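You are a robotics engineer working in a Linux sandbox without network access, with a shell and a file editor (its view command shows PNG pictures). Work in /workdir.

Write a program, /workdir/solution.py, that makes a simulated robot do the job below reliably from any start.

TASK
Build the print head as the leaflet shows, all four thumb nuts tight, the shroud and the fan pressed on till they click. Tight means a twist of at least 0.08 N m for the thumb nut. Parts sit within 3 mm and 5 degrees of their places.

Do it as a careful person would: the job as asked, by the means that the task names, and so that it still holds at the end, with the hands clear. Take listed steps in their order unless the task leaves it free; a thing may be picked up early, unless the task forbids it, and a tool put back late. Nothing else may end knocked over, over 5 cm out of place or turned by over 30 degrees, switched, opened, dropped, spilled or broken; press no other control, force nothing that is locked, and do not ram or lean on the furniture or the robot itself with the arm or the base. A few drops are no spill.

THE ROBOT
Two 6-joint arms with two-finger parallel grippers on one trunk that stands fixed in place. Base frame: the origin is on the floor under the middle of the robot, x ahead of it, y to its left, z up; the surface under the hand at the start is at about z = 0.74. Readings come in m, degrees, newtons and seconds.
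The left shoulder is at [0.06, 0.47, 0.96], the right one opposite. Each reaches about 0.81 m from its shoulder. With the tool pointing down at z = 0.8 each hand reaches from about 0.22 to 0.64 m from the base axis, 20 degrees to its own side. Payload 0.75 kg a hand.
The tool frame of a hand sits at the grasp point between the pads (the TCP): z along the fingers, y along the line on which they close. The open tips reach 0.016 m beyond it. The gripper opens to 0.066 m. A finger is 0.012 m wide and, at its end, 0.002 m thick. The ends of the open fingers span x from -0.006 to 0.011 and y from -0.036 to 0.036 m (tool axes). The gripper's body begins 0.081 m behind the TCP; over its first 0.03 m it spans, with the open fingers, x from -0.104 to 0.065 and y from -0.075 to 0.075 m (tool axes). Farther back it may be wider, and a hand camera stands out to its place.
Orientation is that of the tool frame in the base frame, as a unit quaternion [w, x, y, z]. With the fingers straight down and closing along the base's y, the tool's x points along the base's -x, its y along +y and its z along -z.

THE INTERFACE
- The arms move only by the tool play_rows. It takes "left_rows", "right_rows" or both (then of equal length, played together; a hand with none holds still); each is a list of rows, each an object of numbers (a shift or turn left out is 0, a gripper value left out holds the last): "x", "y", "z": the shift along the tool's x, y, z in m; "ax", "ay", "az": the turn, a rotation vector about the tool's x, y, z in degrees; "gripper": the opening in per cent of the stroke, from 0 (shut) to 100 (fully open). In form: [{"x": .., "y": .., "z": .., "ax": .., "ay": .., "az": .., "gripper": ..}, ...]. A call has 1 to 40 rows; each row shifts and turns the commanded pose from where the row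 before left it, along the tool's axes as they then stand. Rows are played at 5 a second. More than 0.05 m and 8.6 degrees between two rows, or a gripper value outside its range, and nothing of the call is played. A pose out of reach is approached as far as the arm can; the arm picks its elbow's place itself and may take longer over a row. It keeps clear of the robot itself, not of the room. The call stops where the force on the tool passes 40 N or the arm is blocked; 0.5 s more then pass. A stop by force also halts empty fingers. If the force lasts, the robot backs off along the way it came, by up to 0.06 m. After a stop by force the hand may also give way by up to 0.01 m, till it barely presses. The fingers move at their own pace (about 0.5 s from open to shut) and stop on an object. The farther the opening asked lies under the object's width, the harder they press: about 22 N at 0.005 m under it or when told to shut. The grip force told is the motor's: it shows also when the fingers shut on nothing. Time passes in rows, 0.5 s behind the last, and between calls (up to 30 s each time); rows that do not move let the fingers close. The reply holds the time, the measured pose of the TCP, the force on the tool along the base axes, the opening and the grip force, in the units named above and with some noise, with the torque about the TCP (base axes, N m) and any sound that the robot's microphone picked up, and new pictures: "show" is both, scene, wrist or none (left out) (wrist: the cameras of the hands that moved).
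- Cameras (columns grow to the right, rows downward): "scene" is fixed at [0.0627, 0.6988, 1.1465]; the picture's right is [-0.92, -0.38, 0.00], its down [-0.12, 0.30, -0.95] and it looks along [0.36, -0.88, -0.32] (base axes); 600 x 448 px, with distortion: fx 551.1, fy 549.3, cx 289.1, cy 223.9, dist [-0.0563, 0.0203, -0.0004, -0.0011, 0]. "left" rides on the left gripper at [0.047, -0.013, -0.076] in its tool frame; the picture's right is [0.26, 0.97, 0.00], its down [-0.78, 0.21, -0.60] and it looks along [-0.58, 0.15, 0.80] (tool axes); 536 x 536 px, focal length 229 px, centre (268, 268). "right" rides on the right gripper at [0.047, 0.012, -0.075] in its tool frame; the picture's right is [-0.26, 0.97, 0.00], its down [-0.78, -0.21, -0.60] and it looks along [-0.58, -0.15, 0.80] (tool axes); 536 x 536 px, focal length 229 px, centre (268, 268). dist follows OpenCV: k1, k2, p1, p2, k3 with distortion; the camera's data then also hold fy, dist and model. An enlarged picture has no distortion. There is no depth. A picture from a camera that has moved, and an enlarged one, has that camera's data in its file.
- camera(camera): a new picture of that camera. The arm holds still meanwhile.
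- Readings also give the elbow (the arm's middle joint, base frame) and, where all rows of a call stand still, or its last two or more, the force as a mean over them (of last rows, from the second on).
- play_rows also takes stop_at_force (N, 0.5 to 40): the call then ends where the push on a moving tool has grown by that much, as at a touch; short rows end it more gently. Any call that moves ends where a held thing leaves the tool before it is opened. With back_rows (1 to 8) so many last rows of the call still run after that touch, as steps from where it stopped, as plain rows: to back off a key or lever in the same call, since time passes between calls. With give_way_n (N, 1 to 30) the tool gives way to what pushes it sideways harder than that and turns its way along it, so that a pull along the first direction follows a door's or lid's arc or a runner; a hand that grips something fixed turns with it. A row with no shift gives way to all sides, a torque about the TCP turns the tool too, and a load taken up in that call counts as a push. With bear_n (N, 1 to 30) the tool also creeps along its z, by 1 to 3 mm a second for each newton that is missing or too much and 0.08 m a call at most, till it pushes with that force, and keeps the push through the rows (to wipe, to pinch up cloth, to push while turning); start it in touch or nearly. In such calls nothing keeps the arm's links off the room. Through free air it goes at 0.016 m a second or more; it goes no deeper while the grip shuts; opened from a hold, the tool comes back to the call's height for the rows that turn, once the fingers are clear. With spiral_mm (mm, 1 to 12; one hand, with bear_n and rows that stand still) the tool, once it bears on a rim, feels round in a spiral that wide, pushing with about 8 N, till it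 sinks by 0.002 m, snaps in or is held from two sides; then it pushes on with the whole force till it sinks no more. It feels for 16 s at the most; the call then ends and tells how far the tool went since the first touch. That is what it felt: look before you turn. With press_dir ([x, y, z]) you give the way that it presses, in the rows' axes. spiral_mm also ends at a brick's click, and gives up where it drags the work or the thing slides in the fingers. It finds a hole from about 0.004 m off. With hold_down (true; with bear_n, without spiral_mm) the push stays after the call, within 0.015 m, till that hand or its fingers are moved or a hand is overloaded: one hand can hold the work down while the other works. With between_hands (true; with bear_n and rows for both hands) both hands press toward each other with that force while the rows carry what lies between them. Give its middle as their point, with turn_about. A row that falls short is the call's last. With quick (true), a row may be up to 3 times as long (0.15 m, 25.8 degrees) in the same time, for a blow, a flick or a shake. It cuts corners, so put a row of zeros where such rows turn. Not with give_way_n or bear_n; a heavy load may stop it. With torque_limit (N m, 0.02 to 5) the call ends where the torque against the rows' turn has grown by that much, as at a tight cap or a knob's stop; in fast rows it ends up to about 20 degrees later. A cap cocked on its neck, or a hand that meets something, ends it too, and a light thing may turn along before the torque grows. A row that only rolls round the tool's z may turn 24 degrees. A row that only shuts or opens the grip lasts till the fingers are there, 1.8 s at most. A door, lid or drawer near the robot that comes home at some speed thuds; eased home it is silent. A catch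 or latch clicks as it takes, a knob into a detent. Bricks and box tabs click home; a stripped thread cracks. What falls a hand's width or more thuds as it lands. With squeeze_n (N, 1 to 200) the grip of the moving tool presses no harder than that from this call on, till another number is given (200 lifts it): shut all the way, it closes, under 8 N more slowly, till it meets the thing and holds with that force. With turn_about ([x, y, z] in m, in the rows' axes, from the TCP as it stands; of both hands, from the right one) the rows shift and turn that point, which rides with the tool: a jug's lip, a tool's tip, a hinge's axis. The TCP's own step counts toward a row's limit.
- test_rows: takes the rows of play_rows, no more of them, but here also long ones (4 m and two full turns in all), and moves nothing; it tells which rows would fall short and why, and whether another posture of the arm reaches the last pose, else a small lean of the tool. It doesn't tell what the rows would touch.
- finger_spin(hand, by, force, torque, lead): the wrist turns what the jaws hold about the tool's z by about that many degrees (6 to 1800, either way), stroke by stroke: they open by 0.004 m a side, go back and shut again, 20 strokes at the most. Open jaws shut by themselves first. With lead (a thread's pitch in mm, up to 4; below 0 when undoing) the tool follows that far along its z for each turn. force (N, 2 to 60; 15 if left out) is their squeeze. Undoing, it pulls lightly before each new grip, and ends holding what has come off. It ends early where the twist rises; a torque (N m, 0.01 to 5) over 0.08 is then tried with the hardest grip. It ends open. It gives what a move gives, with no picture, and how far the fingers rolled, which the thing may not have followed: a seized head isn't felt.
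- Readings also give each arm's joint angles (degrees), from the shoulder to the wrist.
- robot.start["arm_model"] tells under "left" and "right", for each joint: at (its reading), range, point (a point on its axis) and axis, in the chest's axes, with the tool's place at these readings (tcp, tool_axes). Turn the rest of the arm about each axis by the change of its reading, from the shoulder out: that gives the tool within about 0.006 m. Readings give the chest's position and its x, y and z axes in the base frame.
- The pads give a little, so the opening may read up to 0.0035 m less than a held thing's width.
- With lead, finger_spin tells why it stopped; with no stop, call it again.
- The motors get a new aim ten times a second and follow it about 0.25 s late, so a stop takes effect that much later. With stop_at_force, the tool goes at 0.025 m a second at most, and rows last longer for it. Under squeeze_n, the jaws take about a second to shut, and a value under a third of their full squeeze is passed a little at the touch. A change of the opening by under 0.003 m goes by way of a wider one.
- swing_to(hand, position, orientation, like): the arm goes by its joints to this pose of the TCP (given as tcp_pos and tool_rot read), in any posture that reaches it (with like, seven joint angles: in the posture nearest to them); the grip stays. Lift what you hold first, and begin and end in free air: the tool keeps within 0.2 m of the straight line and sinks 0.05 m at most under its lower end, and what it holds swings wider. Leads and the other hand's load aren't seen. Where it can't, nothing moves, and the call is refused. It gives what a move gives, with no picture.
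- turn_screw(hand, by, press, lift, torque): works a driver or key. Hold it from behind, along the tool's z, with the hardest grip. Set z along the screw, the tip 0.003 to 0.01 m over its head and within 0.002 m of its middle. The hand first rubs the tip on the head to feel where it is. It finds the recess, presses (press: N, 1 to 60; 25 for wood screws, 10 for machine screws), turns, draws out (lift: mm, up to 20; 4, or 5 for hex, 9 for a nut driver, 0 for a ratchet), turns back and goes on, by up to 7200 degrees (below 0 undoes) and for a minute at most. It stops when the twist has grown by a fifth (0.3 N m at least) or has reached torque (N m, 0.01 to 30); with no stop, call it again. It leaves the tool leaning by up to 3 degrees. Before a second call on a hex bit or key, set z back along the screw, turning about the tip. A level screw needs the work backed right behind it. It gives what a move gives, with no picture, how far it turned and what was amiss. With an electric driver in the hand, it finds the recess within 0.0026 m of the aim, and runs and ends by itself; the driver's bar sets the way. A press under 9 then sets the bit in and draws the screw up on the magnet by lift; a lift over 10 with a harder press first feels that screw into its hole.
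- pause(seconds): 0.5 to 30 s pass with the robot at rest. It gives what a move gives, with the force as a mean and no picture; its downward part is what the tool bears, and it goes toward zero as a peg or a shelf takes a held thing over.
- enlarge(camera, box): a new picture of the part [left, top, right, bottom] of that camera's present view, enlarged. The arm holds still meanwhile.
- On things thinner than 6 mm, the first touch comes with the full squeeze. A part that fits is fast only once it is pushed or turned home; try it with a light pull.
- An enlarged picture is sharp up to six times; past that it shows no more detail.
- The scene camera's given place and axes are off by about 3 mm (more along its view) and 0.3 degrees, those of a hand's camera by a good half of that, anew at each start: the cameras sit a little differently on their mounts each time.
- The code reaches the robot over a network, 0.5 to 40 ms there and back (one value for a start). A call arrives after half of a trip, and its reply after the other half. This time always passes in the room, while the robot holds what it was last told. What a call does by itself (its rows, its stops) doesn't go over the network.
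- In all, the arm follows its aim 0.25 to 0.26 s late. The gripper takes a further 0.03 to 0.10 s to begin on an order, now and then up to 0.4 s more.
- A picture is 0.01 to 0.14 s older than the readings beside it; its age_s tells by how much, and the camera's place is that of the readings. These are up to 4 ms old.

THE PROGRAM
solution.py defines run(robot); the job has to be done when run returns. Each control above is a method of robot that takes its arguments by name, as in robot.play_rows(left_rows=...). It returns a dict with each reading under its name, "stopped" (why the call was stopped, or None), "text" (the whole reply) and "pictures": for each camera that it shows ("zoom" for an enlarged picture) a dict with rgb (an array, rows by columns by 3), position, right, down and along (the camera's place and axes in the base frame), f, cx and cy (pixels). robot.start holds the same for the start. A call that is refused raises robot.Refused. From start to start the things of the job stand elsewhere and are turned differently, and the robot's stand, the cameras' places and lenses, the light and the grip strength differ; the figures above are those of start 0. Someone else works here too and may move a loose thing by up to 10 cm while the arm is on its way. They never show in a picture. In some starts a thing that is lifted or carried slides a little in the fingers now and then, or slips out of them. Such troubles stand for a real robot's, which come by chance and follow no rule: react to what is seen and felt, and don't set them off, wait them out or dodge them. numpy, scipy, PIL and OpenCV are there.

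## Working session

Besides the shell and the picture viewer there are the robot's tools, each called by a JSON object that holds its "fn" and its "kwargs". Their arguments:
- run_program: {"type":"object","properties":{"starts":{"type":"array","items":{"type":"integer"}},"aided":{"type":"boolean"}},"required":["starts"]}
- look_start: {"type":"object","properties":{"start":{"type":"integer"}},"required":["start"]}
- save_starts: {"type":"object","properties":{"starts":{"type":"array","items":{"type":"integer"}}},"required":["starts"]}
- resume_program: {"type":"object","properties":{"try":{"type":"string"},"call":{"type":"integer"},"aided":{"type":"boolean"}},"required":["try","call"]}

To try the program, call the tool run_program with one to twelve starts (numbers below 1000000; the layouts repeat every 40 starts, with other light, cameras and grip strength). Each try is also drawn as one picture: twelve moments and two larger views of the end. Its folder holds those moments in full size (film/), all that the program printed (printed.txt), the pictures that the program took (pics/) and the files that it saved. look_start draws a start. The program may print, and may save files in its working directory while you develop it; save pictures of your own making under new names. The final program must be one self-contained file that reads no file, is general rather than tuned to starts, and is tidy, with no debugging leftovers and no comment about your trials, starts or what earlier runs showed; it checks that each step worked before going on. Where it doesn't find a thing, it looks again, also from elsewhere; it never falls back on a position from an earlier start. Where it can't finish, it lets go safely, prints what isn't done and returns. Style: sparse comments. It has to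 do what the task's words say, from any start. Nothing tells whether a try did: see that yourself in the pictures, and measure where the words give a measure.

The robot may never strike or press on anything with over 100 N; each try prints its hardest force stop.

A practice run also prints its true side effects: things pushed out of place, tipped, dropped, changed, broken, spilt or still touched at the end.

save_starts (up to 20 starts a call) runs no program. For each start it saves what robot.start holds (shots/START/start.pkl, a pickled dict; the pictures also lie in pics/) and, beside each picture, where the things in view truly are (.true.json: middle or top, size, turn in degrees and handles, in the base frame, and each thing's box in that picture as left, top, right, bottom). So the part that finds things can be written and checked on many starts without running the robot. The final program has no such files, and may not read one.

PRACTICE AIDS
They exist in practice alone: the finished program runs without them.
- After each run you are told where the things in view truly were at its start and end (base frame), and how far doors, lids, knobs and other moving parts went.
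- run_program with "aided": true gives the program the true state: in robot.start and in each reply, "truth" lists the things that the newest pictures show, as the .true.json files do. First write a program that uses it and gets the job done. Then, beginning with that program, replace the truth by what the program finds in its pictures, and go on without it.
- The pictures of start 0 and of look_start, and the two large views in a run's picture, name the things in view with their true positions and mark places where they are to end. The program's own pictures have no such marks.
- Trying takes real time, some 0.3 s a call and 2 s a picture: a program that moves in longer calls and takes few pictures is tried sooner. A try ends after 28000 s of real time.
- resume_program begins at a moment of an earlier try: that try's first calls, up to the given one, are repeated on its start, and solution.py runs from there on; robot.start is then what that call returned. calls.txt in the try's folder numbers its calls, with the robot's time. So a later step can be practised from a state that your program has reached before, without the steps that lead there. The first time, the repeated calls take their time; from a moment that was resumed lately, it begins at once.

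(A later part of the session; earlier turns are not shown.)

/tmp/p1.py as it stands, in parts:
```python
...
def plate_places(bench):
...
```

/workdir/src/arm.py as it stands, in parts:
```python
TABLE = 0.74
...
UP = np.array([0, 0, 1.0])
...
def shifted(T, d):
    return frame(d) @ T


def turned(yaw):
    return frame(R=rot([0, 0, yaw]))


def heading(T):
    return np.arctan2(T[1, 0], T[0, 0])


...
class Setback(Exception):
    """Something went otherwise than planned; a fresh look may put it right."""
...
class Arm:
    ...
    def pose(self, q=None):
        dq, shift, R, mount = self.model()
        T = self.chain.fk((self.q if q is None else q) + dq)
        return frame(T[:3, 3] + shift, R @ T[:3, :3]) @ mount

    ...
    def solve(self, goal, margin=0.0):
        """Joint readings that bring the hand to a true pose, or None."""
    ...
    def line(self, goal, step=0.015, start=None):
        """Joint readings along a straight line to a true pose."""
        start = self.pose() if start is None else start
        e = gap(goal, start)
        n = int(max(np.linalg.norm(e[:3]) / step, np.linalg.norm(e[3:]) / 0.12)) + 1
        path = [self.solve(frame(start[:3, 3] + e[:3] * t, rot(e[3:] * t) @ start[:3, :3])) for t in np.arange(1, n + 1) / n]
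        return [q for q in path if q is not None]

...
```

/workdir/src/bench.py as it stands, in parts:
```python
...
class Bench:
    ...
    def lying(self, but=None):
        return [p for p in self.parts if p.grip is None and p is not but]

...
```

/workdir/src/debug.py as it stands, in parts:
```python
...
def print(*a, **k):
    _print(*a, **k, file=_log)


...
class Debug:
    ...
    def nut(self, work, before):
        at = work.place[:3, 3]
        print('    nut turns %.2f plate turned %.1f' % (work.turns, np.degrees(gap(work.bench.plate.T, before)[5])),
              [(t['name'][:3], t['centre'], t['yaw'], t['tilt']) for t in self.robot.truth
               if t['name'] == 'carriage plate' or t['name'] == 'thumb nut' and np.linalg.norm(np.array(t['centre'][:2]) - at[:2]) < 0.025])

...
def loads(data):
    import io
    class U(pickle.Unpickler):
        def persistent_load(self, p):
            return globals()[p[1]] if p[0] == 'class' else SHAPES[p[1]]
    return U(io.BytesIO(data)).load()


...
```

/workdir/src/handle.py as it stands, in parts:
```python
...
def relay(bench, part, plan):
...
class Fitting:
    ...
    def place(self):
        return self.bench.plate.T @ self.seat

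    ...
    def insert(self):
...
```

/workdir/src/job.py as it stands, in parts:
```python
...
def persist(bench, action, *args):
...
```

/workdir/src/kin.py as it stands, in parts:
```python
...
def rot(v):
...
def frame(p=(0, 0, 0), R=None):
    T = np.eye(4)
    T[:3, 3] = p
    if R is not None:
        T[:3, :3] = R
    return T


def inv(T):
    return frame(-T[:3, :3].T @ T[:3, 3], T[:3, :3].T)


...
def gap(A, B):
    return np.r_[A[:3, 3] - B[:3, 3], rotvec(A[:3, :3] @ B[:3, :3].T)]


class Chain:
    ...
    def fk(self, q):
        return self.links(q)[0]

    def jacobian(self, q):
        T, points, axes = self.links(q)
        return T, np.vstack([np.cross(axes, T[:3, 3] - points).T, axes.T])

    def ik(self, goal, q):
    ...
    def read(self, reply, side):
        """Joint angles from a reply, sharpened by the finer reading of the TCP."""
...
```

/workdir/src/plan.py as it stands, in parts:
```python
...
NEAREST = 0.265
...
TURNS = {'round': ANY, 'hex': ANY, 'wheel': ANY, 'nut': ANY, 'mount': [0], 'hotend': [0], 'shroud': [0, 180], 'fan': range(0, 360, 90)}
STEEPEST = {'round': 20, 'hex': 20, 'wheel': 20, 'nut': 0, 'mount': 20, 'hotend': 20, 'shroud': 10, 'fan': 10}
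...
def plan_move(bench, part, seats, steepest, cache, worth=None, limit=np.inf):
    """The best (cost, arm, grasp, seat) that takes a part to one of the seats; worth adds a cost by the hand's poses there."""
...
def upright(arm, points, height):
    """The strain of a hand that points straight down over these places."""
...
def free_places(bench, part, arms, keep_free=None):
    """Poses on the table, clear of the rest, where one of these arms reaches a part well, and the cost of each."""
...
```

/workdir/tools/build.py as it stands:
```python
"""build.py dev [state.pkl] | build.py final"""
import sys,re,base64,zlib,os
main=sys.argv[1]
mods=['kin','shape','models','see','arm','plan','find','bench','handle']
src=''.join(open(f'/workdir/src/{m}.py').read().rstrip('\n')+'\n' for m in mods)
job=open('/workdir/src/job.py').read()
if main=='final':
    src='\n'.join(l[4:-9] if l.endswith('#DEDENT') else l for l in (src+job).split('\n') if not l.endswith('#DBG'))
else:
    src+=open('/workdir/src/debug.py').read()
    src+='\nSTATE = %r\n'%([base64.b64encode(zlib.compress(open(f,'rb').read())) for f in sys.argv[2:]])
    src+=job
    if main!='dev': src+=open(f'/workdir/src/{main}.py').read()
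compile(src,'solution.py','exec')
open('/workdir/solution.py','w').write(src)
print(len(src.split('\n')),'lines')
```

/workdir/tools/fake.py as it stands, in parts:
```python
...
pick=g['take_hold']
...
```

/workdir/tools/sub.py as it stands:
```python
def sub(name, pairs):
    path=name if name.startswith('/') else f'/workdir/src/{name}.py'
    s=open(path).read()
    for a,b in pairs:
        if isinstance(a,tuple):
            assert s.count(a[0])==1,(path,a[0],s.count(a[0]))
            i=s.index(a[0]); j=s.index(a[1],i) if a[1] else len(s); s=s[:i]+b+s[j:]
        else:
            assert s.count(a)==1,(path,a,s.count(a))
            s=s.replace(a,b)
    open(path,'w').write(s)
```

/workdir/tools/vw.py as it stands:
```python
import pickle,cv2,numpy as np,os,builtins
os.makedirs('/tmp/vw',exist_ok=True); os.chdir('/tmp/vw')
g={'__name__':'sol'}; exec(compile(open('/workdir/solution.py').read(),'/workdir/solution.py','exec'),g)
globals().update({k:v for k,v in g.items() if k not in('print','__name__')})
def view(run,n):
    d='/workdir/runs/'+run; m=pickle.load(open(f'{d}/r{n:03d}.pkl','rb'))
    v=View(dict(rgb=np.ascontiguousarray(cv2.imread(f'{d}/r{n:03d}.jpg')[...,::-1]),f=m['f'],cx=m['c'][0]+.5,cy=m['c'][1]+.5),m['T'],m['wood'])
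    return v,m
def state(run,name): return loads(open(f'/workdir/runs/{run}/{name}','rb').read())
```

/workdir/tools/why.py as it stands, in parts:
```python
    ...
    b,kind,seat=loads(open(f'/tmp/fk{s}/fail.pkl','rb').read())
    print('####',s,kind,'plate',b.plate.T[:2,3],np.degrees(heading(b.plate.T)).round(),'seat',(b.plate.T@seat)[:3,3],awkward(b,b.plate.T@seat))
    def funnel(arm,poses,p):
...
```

```bash
cd /workdir; cat >> /tmp/p1.py <<'E'
sub('plan',[
("""            if all(arm.solve(shifted(T, UP * z), margin) is not None for z in (0, 0.045)):
                room = bench.room(shifted(T, UP * 0.003), width, part)
                if room > 0.002:
                    cache[key] = cost + 0.012 / room - 1
""","""            low, high = (arm.solve(shifted(T, UP * z), margin) for z in (0, 0.045))
            if low is not None and high is not None:
                room = bench.room(shifted(T, UP * 0.003), width, part)
                # With the wrist nearly straight, the forearm has to roll far.
                rolling = 2 * max(low[3] ** 2, high[3] ** 2) + 3 * abs(low[3] - high[3]) + 3 * (low[4] * high[4] < 0)
                if room > 0.002:
                    cache[key] = cost + rolling + 0.012 / room - 1
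"""),
("""                options += [(costs[i], arm, grasp, seats[i]) for i in np.argsort(costs)[:12] if costs[i] < limit]
""","""                order = np.argsort(costs)[:np.sum(costs < limit)]
                options += [(costs[i], arm, grasp, seats[i]) for i in np.r_[order[:12], order[12::len(order) // 20 + 1]]]
"""),
("""def plan_relay(bench, part, arms, keep_free=None):
    seats, costs = free_places(bench, part, arms, keep_free)
    return plan_move(bench, part, seats, 50, {}, lambda _: costs)
""","""def plan_relay(bench, parts, arms, keep_free=None):
    \"\"\"The best (part, plan) that lays one of these parts where one of these arms reaches it well, or None.\"\"\"
    best = None
    for part in parts:
        seats, costs = free_places(bench, part, arms, keep_free)
        plan = plan_move(bench, part, seats, 50, {}, lambda _: costs, best[1][0] if best else np.inf)
        best = (part, plan) if plan else best
    return best
"""),
])
sub('kin',[
("""    def closed_ik(self, goal, margin):
""","""    def raised(self, start, height):
        \"\"\"Joint angles that lift the TCP and keep its bearing, as far as that needs no great roll of the forearm.\"\"\"
        goal, q, w = frame([0, 0, height]) @ self.fk(start), start.copy(), np.r_[[1] * 3, [0.1] * 3]
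        stiff = np.diag([1e-6, 1e-6, 1e-6, 4e-4, 1e-6, 1e-6])
        for _ in range(12):
            T, J = self.jacobian(q)
            J = J * w[:, None]
            step = np.linalg.solve(J.T @ J + stiff, J.T @ (gap(goal, T) * w) - stiff @ (q - start))
            q += step * min(1, 0.3 / (np.abs(step).max() + 1e-9))
        return q

    def closed_ik(self, goal, margin):
"""),
])
sub('bench',[
("""        path = [arm.chain.ik(shifted(arm.chain.fk(q), UP * (z - T[2, 3])), q) for q, T, z in zip(joints, poses, np.maximum(level, need))]
""","""        path = [arm.chain.raised(q, z - T[2, 3]) for q, T, z in zip(joints, poses, np.maximum(level, need))]
"""),
])
sub('arm',[
("""    def solve(self, goal, margin=0.0):
        \"\"\"Joint readings that bring the hand to a true pose, or None.\"\"\"
""","""    def solve(self, goal, margin=0.0, near=None):
        \"\"\"Joint readings that bring the hand to a true pose, or None; the wrist is flipped if that is nearer to near.\"\"\"
"""),
("""        q = q - dq
        q[5] =""","""        if near is not None and abs(q[3] - near[3]) > np.pi / 2 and abs(q[4]) < 0.7:
            q[3:] = q[3] - np.pi * np.sign(q[3] - near[3]), -q[4], q[5] + np.pi
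        q = q - dq
        q[5] ="""),
(("    def line(self, goal, step=0.015, start=None):","    def move(self"),
"""    def line(self, goal, step):
        \"\"\"Joint readings along a straight line to a true pose.\"\"\"
        start, path = self.pose(), [self.q]
        e = gap(goal, start)
        n = int(max(np.linalg.norm(e[:3]) / step, np.linalg.norm(e[3:]) / 0.12)) + 1
        for t in np.arange(1, n + 1) / n:
            q = self.solve(frame(start[:3, 3] + e[:3] * t, rot(e[3:] * t) @ start[:3, :3]), near=path[-1])
            path += [] if q is None else [q]
        return path[1:]

"""),
])
sub('job',[
(("def awkward(bench, seat):","def screw_down"),""),
("""        make_reachable(bench, nut.seat)
""","""        make_reachable(bench, nut.seat, bench.arms)
"""),
("""    make_reachable(bench, seat)
""","""    make_reachable(bench, seat, bench.arms)
"""),
("persist(bench, site_plate)","persist(bench, site_plate, np.eye(4), bench.arms)"),
])
sub('handle',[
(("def fetch(bench, kind, seat):","class Fitting"),
'''def site_plate(bench, seat, arms):
    """Bring the plate to where it is easy to work on and one of these arms reaches this seat; parts in its way are moved."""
    plate = bench.plate
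    for _ in range(6):
        for _, T, hull, blocking in [place for place in plate_places(bench) if not awkward(place[1] @ seat, arms)][:20]:
            if np.allclose(T, plate.T):
                return
            move = plan_relay(bench, blocking, bench.arms, hull) if blocking else (plate, plan_move(bench, plate, T[None], 50, {}))
            if move and move[1]:
                print('== site', T[:2, 3], [p.kind for p in blocking])  #DBG
                relay(bench, *move)
                break
        else:
            return


def make_reachable(bench, seat, arms):
    if awkward(bench.plate.T @ seat, arms):
        site_plate(bench, seat, arms)


def fetch(bench, kind, seat):
    """Take up a part of this kind so that it can go to its seat; gives the arm and the seat as it will be turned."""
    plate = bench.plate
    for detours in range(5):
        seats = np.array([plate.T @ seat @ turned(np.radians(a)) for a in TURNS[kind]])
        inward = (plate.T[:2, 3] - seats[0, :2, 3]) / 0.05
        loose, cache, best = [p for p in bench.lying() if p.kind == kind], {}, None
        if not loose:
            break
        for part in loose:
            plan = plan_move(bench, part, seats, STEEPEST[kind], cache, lambda T: -0.5 * T[:, :2, 0] @ inward,
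                             best[1][0] if best else 9 + 8 * detours)
            best = (part, plan) if plan else best
        if best:
            part, (_, arm, grasp, place) = best
            seat = inv(plate.T) @ place
            pick(bench, arm, part, grasp)
            return arm, seat
        first, second = sorted(bench.arms, key=lambda a: upright(a, seats[:1, :3, 3], 0.09)[0])
        move = plan_relay(bench, loose, [first] if detours or awkward(seats[0], [second]) else [first, second])
        move = move or plan_relay(bench, [p for p in loose if awkward(p.T, bench.arms)], bench.arms)
        if move:
            relay(bench, *move)
        else:
            make_reachable(bench, seat, [nearest_arm(bench, loose[0])])
    bench.parts = [p for p in bench.parts if p.kind != kind]
    raise Setback('there is no %s within reach' % kind)


'''),
])
E
python3 /tmp/p1.py && grep -n "\.line(" src/{arm,bench,handle,job,plan}.py; sed -i "s/awkward(b,b.plate.T@seat)/awkward(b.plate.T@seat,b.arms)/" tools/why.py; python3 tools/build.py dev; seq 0 19 | xargs -P2 -n1 python3 tools/fake.py 2>&1 | grep -v invented | tee /tmp/after.txt
```

```text
src/arm.py:246:        path = self.line(goal, step)
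2200 lines
1 23 [('round', 10), ('hex', 10), ('wheel', 10), ('wheel', -30), ('wheel', 10), ('nut', 10), ('nut', 20), ('hotend', 48), ('shroud', 20)] 2 0 ['END clock 812 calls 602 real 22']
0 27 [('hotend', 20), ('plate', 10), ('round', 10), ('hex', 10), ('wheel', 20), ('mount', 20), ('nut', 10), ('nut', 30)] 2 0 ['END clock 899 calls 669 real 22']
3 21 [('nut', 10), ('shroud', -10)] 0 0 ['END clock 811 calls 579 real 18']
2 25 [('plate', 20), ('round', -20), ('round', 10), ('hex', 20), ('wheel', -10), ('wheel', 20), ('wheel', 20), ('shroud', 10)] 2 0 ['END clock 853 calls 634 real 21']
4 25 [('plate', 38), ('round', 10), ('wheel', 10), ('nut', 10), ('nut', 10), ('nut', 38)] 1 0 ['END clock 851 calls 637 real 20']
5 23 [('round', 20), ('hex', 20), ('wheel', 20), ('wheel', 10), ('wheel', 38), ('nut', 10), ('nut', 30), ('hotend', 48), ('shroud', 10)] 1 0 ['END clock 810 calls 600 real 19']
6 25 [('round', 20), ('round', 20), ('hex', -30), ('wheel', 20), ('wheel', 10)] 1 0 ['END clock 837 calls 633 real 22']
7 20 [('round', 10), ('round', 20), ('nut', 30), ('nut', 30)] 2 0 ['END clock 766 calls 561 real 22']
8 20 [('plate', 10), ('hex', 20), ('hex', 38), ('wheel', 10), ('nut', 20), ('nut', 10), ('shroud', 10)] 1 0 ['END clock 783 calls 563 real 18']
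9 25 [('plate', 10), ('wheel', 20), ('wheel', 30), ('wheel', 30), ('nut', 10), ('hotend', -20)] 1 0 ['END clock 868 calls 639 real 21']
10 18 [('round', 10), ('hex', 10), ('wheel', 10), ('wheel', 20), ('shroud', -10)] 1 0 ['END clock 737 calls 529 real 17']
11 22 [('plate', 20), ('round', -30), ('wheel', 10), ('wheel', 10), ('nut', 20), ('nut', 38), ('shroud', 10)] 3 0 ['END clock 809 calls 589 real 26']
12 17 [('wheel', 20), ('shroud', 10)] 1 0 ['END clock 722 calls 516 real 16']
13 18 [('plate', 10), ('round', 20), ('hex', 10), ('wheel', 10), ('nut', 20)] 1 0 ['END clock 703 calls 527 real 15']
14 19 [('round', 10), ('hex', -10), ('wheel', 10), ('nut', 44), ('shroud', 20)] 1 0 ['END clock 739 calls 539 real 16']
15 17 [('round', 10), ('hex', -10), ('hex', 20), ('wheel', 20)] 1 0 ['END clock 735 calls 516 real 16']
16 22 [('round', 10), ('hex', -10), ('hex', 10), ('wheel', 20), ('nut', 30), ('nut', 30), ('hotend', 20), ('fan', 38)] 2 0 ['END clock 786 calls 587 real 19']
17 26 [('plate', 30), ('hex', -30), ('wheel', 20)] 2 0 ['END clock 859 calls 653 real 23']
18 24 [('hex', 38), ('wheel', 10), ('wheel', 20), ('wheel', 20), ('wheel', -30), ('nut', 10), ('nut', 30), ('shroud', 10), ('fan', 10)] 1 0 ['END clock 815 calls 619 real 19']
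19 26 [('round', 20), ('hex', 38), ('wheel', 10), ('wheel', 20), ('wheel', 10), ('wheel', 20), ('nut', 48)] 1 0 ['END clock 844 calls 649 real 17']
```

```bash
cd /workdir; grep -n "carriers" src/plan.py; python3 - <<'E'
import sys; sys.path.insert(0,'/workdir/tools')
from sub import sub
sub('plan',[
("""    # The mount is too large to be handed over easily, so the arm next to it should reach the plate.
    carriers = [bench.arms.index(nearest_arm(bench, p)) for p in bench.lying() if p.kind == 'mount']
""",""),
(" + np.minimum(costs[carriers, 4], 4).sum()",""),
])
E
python3 tools/build.py dev; (seq 0 19; seq 100 139) | xargs -P2 -n1 python3 tools/fake.py 2>&1 | grep -v invented > /tmp/after.txt; cut -c1-230 /tmp/after.txt | awk '{print}' | sed -E "s/\('[a-z]+', -?(10|20)\),? ?//g"
```

```text
154:    carriers = [bench.arms.index(nearest_arm(bench, p)) for p in bench.lying() if p.kind == 'mount']
162:        cost += 60 * max(NEAREST + 0.05 - points[:, 0].min(), 0) + np.minimum(costs[carriers, 4], 4).sum()
2198 lines
Still running in the background as job /tmp/bash_jobs.1000/fbfce183f9b5 (pid 9769).
```

```bash
cd /workdir; sleep 120; ls /tmp/bash_jobs.1000/fbfce183f9b5; wc -l /tmp/after.txt; cat /tmp/bash_jobs.1000/fbfce183f9b5/stdout
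```

```text
pid
rc
stderr
stdout
waiter
60 /tmp/after.txt
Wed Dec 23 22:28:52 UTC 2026
154:    carriers = [bench.arms.index(nearest_arm(bench, p)) for p in bench.lying() if p.kind == 'mount']
162:        cost += 60 * max(NEAREST + 0.05 - points[:, 0].min(), 0) + np.minimum(costs[carriers, 4], 4).sum()
2198 lines
0 21 [('mount', 48), ('nut', 30), ] 1 0 ['END clock 759 calls 567 real 15']
1 23 [('wheel', -30), ('hotend', 48), ] 2 0 ['END clock 812 calls 602 real 19']
2 21 [] 2 0 ['END clock 766 calls 569 real 17']
3 21 [] 0 0 ['END clock 811 calls 579 real 16']
4 25 [('plate', 38), ('nut', 38)] 1 0 ['END clock 851 calls 637 real 18']
5 23 [('wheel', 38), ('nut', 30), ('hotend', 48), ] 1 0 ['END clock 810 calls 600 real 18']
6 20 [('hex', -30), ] 2 0 ['END clock 772 calls 561 real 19']
7 20 [('nut', 30), ('nut', 30)] 2 0 ['END clock 766 calls 561 real 18']
8 20 [('hex', 38), ] 1 0 ['END clock 788 calls 563 real 16']
9 18 [('wheel', -30), ] 1 0 ['END clock 741 calls 531 real 15']
10 17 [] 1 0 ['END clock 723 calls 517 real 14']
11 23 [('plate', 30), ('round', 30), ('nut', 38), ] 1 0 ['END clock 813 calls 605 real 15']
12 17 [] 1 0 ['END clock 720 calls 516 real 14']
13 18 [] 1 0 ['END clock 703 calls 527 real 14']
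14 19 [('nut', 44), ] 1 0 ['END clock 739 calls 539 real 15']
15 17 [] 1 0 ['END clock 716 calls 513 real 15']
16 21 [('nut', 30), ('nut', 30), ('fan', 38)] 2 0 ['END clock 776 calls 572 real 18']
17 20 [('hex', 38), ] 1 0 ['END clock 738 calls 551 real 16']
18 24 [('hex', 38), ('wheel', -30), ('nut', 30), ] 1 0 ['END clock 815 calls 619 real 20']
19 26 [('hex', 38), ('nut', 48)] 1 0 ['END clock 844 calls 649 real 19']
101 21 [('hotend', 48), ('fan', 30)] 2 0 ['END clock 785 calls 573 real 21']
100 21 [('nut', 30)] 3 1 ['END clock 796 calls 574 real 24']
102 24 [('plate', 38), ('wheel', 30), ('shroud', -30)] 1 0 ['END clock 842 calls 623 real 19']
103 27 [('nut', 30), ] 2 0 ['END clock 868 calls 664 real 22']
104 19 [('nut', 30), ] 1 0 ['END clock 750 calls 544 real 14']
105 19 [] 2 0 ['END clock 772 calls 552 real 18']
106 20 [('hex', 44), ('nut', 30)] 1 0 ['END clock 765 calls 559 real 16']
107 25 [('hex', 38), ('nut', 48), ('shroud', 30)] 0 0 ['END clock 844 calls 634 real 17']
108 27 [('hex', 48), ('nut', 30), ('nut', 48), ] 1 0 ['END clock 879 calls 665 real 20']
109 21 [('nut', 38), ('nut', 44), ] 2 0 ['END clock 782 calls 575 real 19']
110 19 [('nut', 38), ] 2 0 ['END clock 759 calls 545 real 17']
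111 18 [] 2 1 ['END clock 723 calls 526 real 18']
112 18 [] 1 0 ['END clock 763 calls 537 real 15']
113 22 [('round', 38), ] 0 0 ['END clock 795 calls 591 real 15']
114 19 [('wheel', -30), ] 1 0 ['END clock 755 calls 543 real 15']
115 18 [] 2 0 ['END clock 731 calls 530 real 17']
116 25 [] 1 0 ['END clock 828 calls 632 real 19']
117 20 [('nut', 38), ('nut', 38), ] 2 0 ['END clock 755 calls 558 real 18']
118 25 [('hotend', 38), ] 2 0 ['END clock 831 calls 631 real 21']
120 20 [('hex', 38), ('fan', -30)] 1 0 ['END clock 783 calls 562 real 15']
121 25 [('hex', -30), ] 1 0 ['END clock 850 calls 630 real 18']
122 20 [('hex', 30), ('nut', 30), ] 1 0 ['END clock 763 calls 558 real 15']
123 25 [('nut', 38), ('hotend', 30)] 1 0 ['END clock 837 calls 635 real 18']
124 25 [('hex', 44), ] 1 0 ['END clock 843 calls 632 real 16']
119 FAILED ['Trying again: there is no mount within reach.\n']
125 24 [] 1 0 ['END clock 812 calls 616 real 16']
126 23 [('wheel', 30), ] 1 0 ['END clock 803 calls 604 real 16']
127 20 [('nut', 38)] 2 0 ['END clock 770 calls 562 real 18']
128 20 [('nut', 30)] 2 1 ['END clock 786 calls 558 real 17']
129 23 [('nut', 30)] 0 0 ['END clock 844 calls 611 real 15']
130 23 [] 1 0 ['END clock 805 calls 604 real 15']
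131 26 [('hex', -30), ] 1 0 ['END clock 894 calls 653 real 19']
132 24 [] 0 0 ['END clock 857 calls 624 real 17']
133 18 [] 2 0 ['END clock 738 calls 532 real 16']
134 22 [('hex', 30), ('wheel', 30), ('nut', -30)] 1 0 ['END clock 774 calls 583 real 15']
135 22 [('round', 48), ('hex', 44), ] 2 0 ['END clock 783 calls 586 real 18']
136 23 [('plate', 30), ] 1 0 ['END clock 812 calls 605 real 16']
137 19 [('nut', 30), ('hotend', -30)] 1 0 ['END clock 778 calls 548 real 16']
138 21 [('hex', 30), ('nut', 38)] 1 0 ['END clock 778 calls 574 real 17']
139 24 [('hex', 30), ('wheel', 30)] 2 0 ['END clock 829 calls 618 real 208']
```

```bash
cd /workdir; grep '==\|Try' /tmp/fk119/log.txt | tail -12;  cat > /tmp/w4.py <<'E'
import sys,time; sys.path.insert(0,'/workdir/tools')
from vw import *
np.set_printoptions(precision=3,suppress=True,linewidth=160)
b,kind,seat=loads(open(f'/tmp/fk119/fail.pkl','rb').read())
print([(o.kind,o.T[:2,3]) for o in b.lying()],heading(b.plate.T),awkward(b.plate.T@seat,b.arms[:1]))
pl=[p for p in plate_places(b) if not awkward(p[1]@seat,b.arms[:1])]
print(len(pl))
for c,T,h,bl in pl[:8]:
    print(round(c,1),T[:2,3],[p.kind for p in bl],bool(plan_move(b,b.plate,T[None],50,{})))
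E
python3 /tmp/w4.py
```

```text
== pick round [354.03   4.65] right tilt 10 0 width 0.012 clock 53
== pick hex [329.41 205.02] left tilt 0 0 width 0.012 clock 77
== pick hex [277.5  -22.62] right tilt 0 0 width 0.012 clock 92
== pick hex [410.53 294.78] left tilt 0 0 width 0.012 clock 119
== pick hex [277.53 -22.61] right tilt 0 0 width 0.012 clock 136
== pick wheel [ 352.51 -310.01] right tilt 0 0 width 0.024 clock 165
== pick wheel [ 412.27 -416.44] right tilt 0 0 width 0.024 clock 188
== pick wheel [ 449.05 -147.99] right tilt 0 0 width 0.024 clock 211
== pick wheel [298.87  53.18] right tilt 10 0 width 0.024 clock 234
== site [0.35 0.2 ] ['hotend']
== pick hotend [395.02 157.4 ] left tilt 0 0 width 0.022 clock 258
Trying again: there is no mount within reach.
[('plate', array([ 0.35, -0.2 ])), ('mount', array([0.557, 0.361])), ('hotend', array([0.428, 0.315])), ('shroud', array([0.423, 0.008])), ('fan', array([ 0.631, -0.336])), ('nut', array([ 0.436, -0.093])), ('nut', array([ 0.533, -0.209])), ('nut', array([ 0.314, -0.073])), ('nut', array([0.339, 0.082]))] -1.5167261065165487 True
629
10.1 [0.35 0.2 ] [] False
10.1 [0.36 0.2 ] [] False
10.2 [0.36 0.2 ] [] False
10.2 [0.36 0.2 ] [] False
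10.2 [0.35  0.188] [] False
10.2 [0.37 0.2 ] [] False
10.2 [0.37 0.2 ] [] False
10.2 [0.36  0.188] [] False
```

```bash
cd /workdir; python3 - <<'E'
import sys; sys.path.insert(0,'/workdir/tools')
from sub import sub
sub('plan',[
(("def nearest_arm(bench, part):","def plate_places"),
'''def reaching(bench, place):
    """The arms that can work upright at a place with ease."""
    at = place[None, :3, 3]
    return [arm for arm in bench.arms if at[0, 0] > NEAREST - 0.005 and upright(arm, at, at[0, 2] - TABLE + 0.06)[0] < 2.5]


'''),
])
sub('handle',[
("""def site_plate(bench, seat, arms):
    \"\"\"Bring the plate to where it is easy to work on and one of these arms reaches this seat; parts in its way are moved.\"\"\"
""","""def site_plate(bench, seat=np.eye(4), hands=1):
    \"\"\"Bring the plate to where it is easy to work on and so many hands reach this seat; parts in its way are moved.\"\"\"
"""),
("if not awkward(place[1] @ seat, arms)][:20]","if len(reaching(bench, place[1] @ seat)) >= hands][:20]"),
("""def make_reachable(bench, seat, arms):
    if awkward(bench.plate.T @ seat, arms):
        site_plate(bench, seat, arms)
""","""def make_reachable(bench, seat, hands=1):
    if len(reaching(bench, bench.plate.T @ seat)) < hands:
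        site_plate(bench, seat, hands)
"""),
(("        first, second = sorted(bench.arms","    bench.parts = [p for p in bench.parts if p.kind != kind]"),
"""        readiest = [min(bench.arms, key=lambda a: upright(a, seats[:1, :3, 3], 0.09)[0])]
        move = plan_relay(bench, loose, readiest if detours else reaching(bench, seats[0]) or readiest)
        move = move or plan_relay(bench, [p for p in loose if not reaching(bench, p.T)], bench.arms)
        if move:
            relay(bench, *move)
        else:
            make_reachable(bench, seat, 2)
"""),
])
sub('job',[
("make_reachable(bench, nut.seat, bench.arms)","make_reachable(bench, nut.seat)"),
("make_reachable(bench, seat, bench.arms)","make_reachable(bench, seat)"),
("persist(bench, site_plate, np.eye(4), bench.arms)","persist(bench, site_plate)"),
])
E
sed -i "s/awkward(b.plate.T@seat,b.arms)/len(reaching(b,b.plate.T@seat))/" tools/why.py; python3 tools/build.py dev; echo 119 139 16 8 | xargs -P2 -n1 timeout 250 python3 tools/fake.py 2>&1 | grep -v invented; grep '==\|Try' /tmp/fk119/log.txt | tail -14;  grep '==\|Try' /tmp/fk139/log.txt | tail -12
```

```text
2195 lines
139 24 [('round', -10), ('round', -20), ('hex', 20), ('hex', 30), ('wheel', 10), ('wheel', 20), ('wheel', 30)] 2 0 ['END clock 829 calls 618 real 182']
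16 21 [('round', 10), ('hex', -10), ('hex', 10), ('wheel', 20), ('nut', 30), ('nut', 30), ('hotend', -20), ('fan', 38)] 2 0 ['END clock 776 calls 572 real 15']
8 20 [('plate', 10), ('hex', 20), ('hex', 38), ('wheel', 10), ('nut', 10), ('shroud', 10)] 1 0 ['END clock 788 calls 563 real 14']
119 25 [('plate', 20), ('round', 10), ('wheel', 10), ('shroud', 10), ('fan', 10)] 4 0 ['END clock 827 calls 630 real 222']
== pick nut [314.13 -72.89] right tilt 0 0 width 0.019399999999999997 clock 258
== site [0.3  0.01] ['nut']
== pick nut [339.42  82.18] left tilt 0 0 width 0.019399999999999997 clock 275
== pick mount [556.62 360.56] left tilt 0 0 width 0.0298 clock 290
== pick mount [315.1  -34.95] right tilt 0 0 width 0.0298 clock 304
== pick nut [ 352.51 -310.01] right tilt 0 0 width 0.019399999999999997 clock 336
== pick nut [435.59 -93.41] right tilt 0 0 width 0.019399999999999997 clock 427
== pick nut [ 532.53 -208.72] right tilt 0 0 width 0.019399999999999997 clock 519
== pick nut [302.63 189.85] left tilt 0 0 width 0.019399999999999997 clock 613
== pick nut [277.52 -22.49] right tilt 0 0 width 0.019399999999999997 clock 629
== pick hotend [395.02 157.4 ] left tilt 0 0 width 0.022 clock 725
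== pick hotend [302.54 -22.48] right tilt 0 0 width 0.022 clock 749
== pick shroud [422.91   7.97] right tilt 10 0 width 0.046 clock 779
== pick fan [ 630.55 -336.34] right tilt 10 0 width 0.04 clock 802
== pick mount [592.61 238.39] left tilt 0 0 width 0.0298 clock 276
== pick mount [289.95  27.47] right tilt 0 0 width 0.0298 clock 291
== pick nut [ 290.45 -253.38] right tilt 0 0 width 0.019399999999999997 clock 316
== pick nut [ 264.91 -172.56] right tilt 0 0 width 0.019399999999999997 clock 408
== pick nut [ 464.69 -254.9 ] right tilt 0 0 width 0.019399999999999997 clock 500
== pick nut [290.02 240.02] left tilt 0 0 width 0.019399999999999997 clock 598
== pick nut [265.01 -22.5 ] right tilt 0 0 width 0.019399999999999997 clock 616
== pick hotend [279.63 168.87] left tilt 0 0 width 0.022 clock 712
== pick hotend [277.56  -9.97] right tilt 0 0 width 0.022 clock 731
== pick shroud [ 401.6 -340. ] right tilt 0 0 width 0.046 clock 761
== pick fan [394.63 170.78] left tilt 0 0 width 0.04 clock 783
== pick fan [265.01  -9.99] right tilt 0 0 width 0.04 clock 798
```

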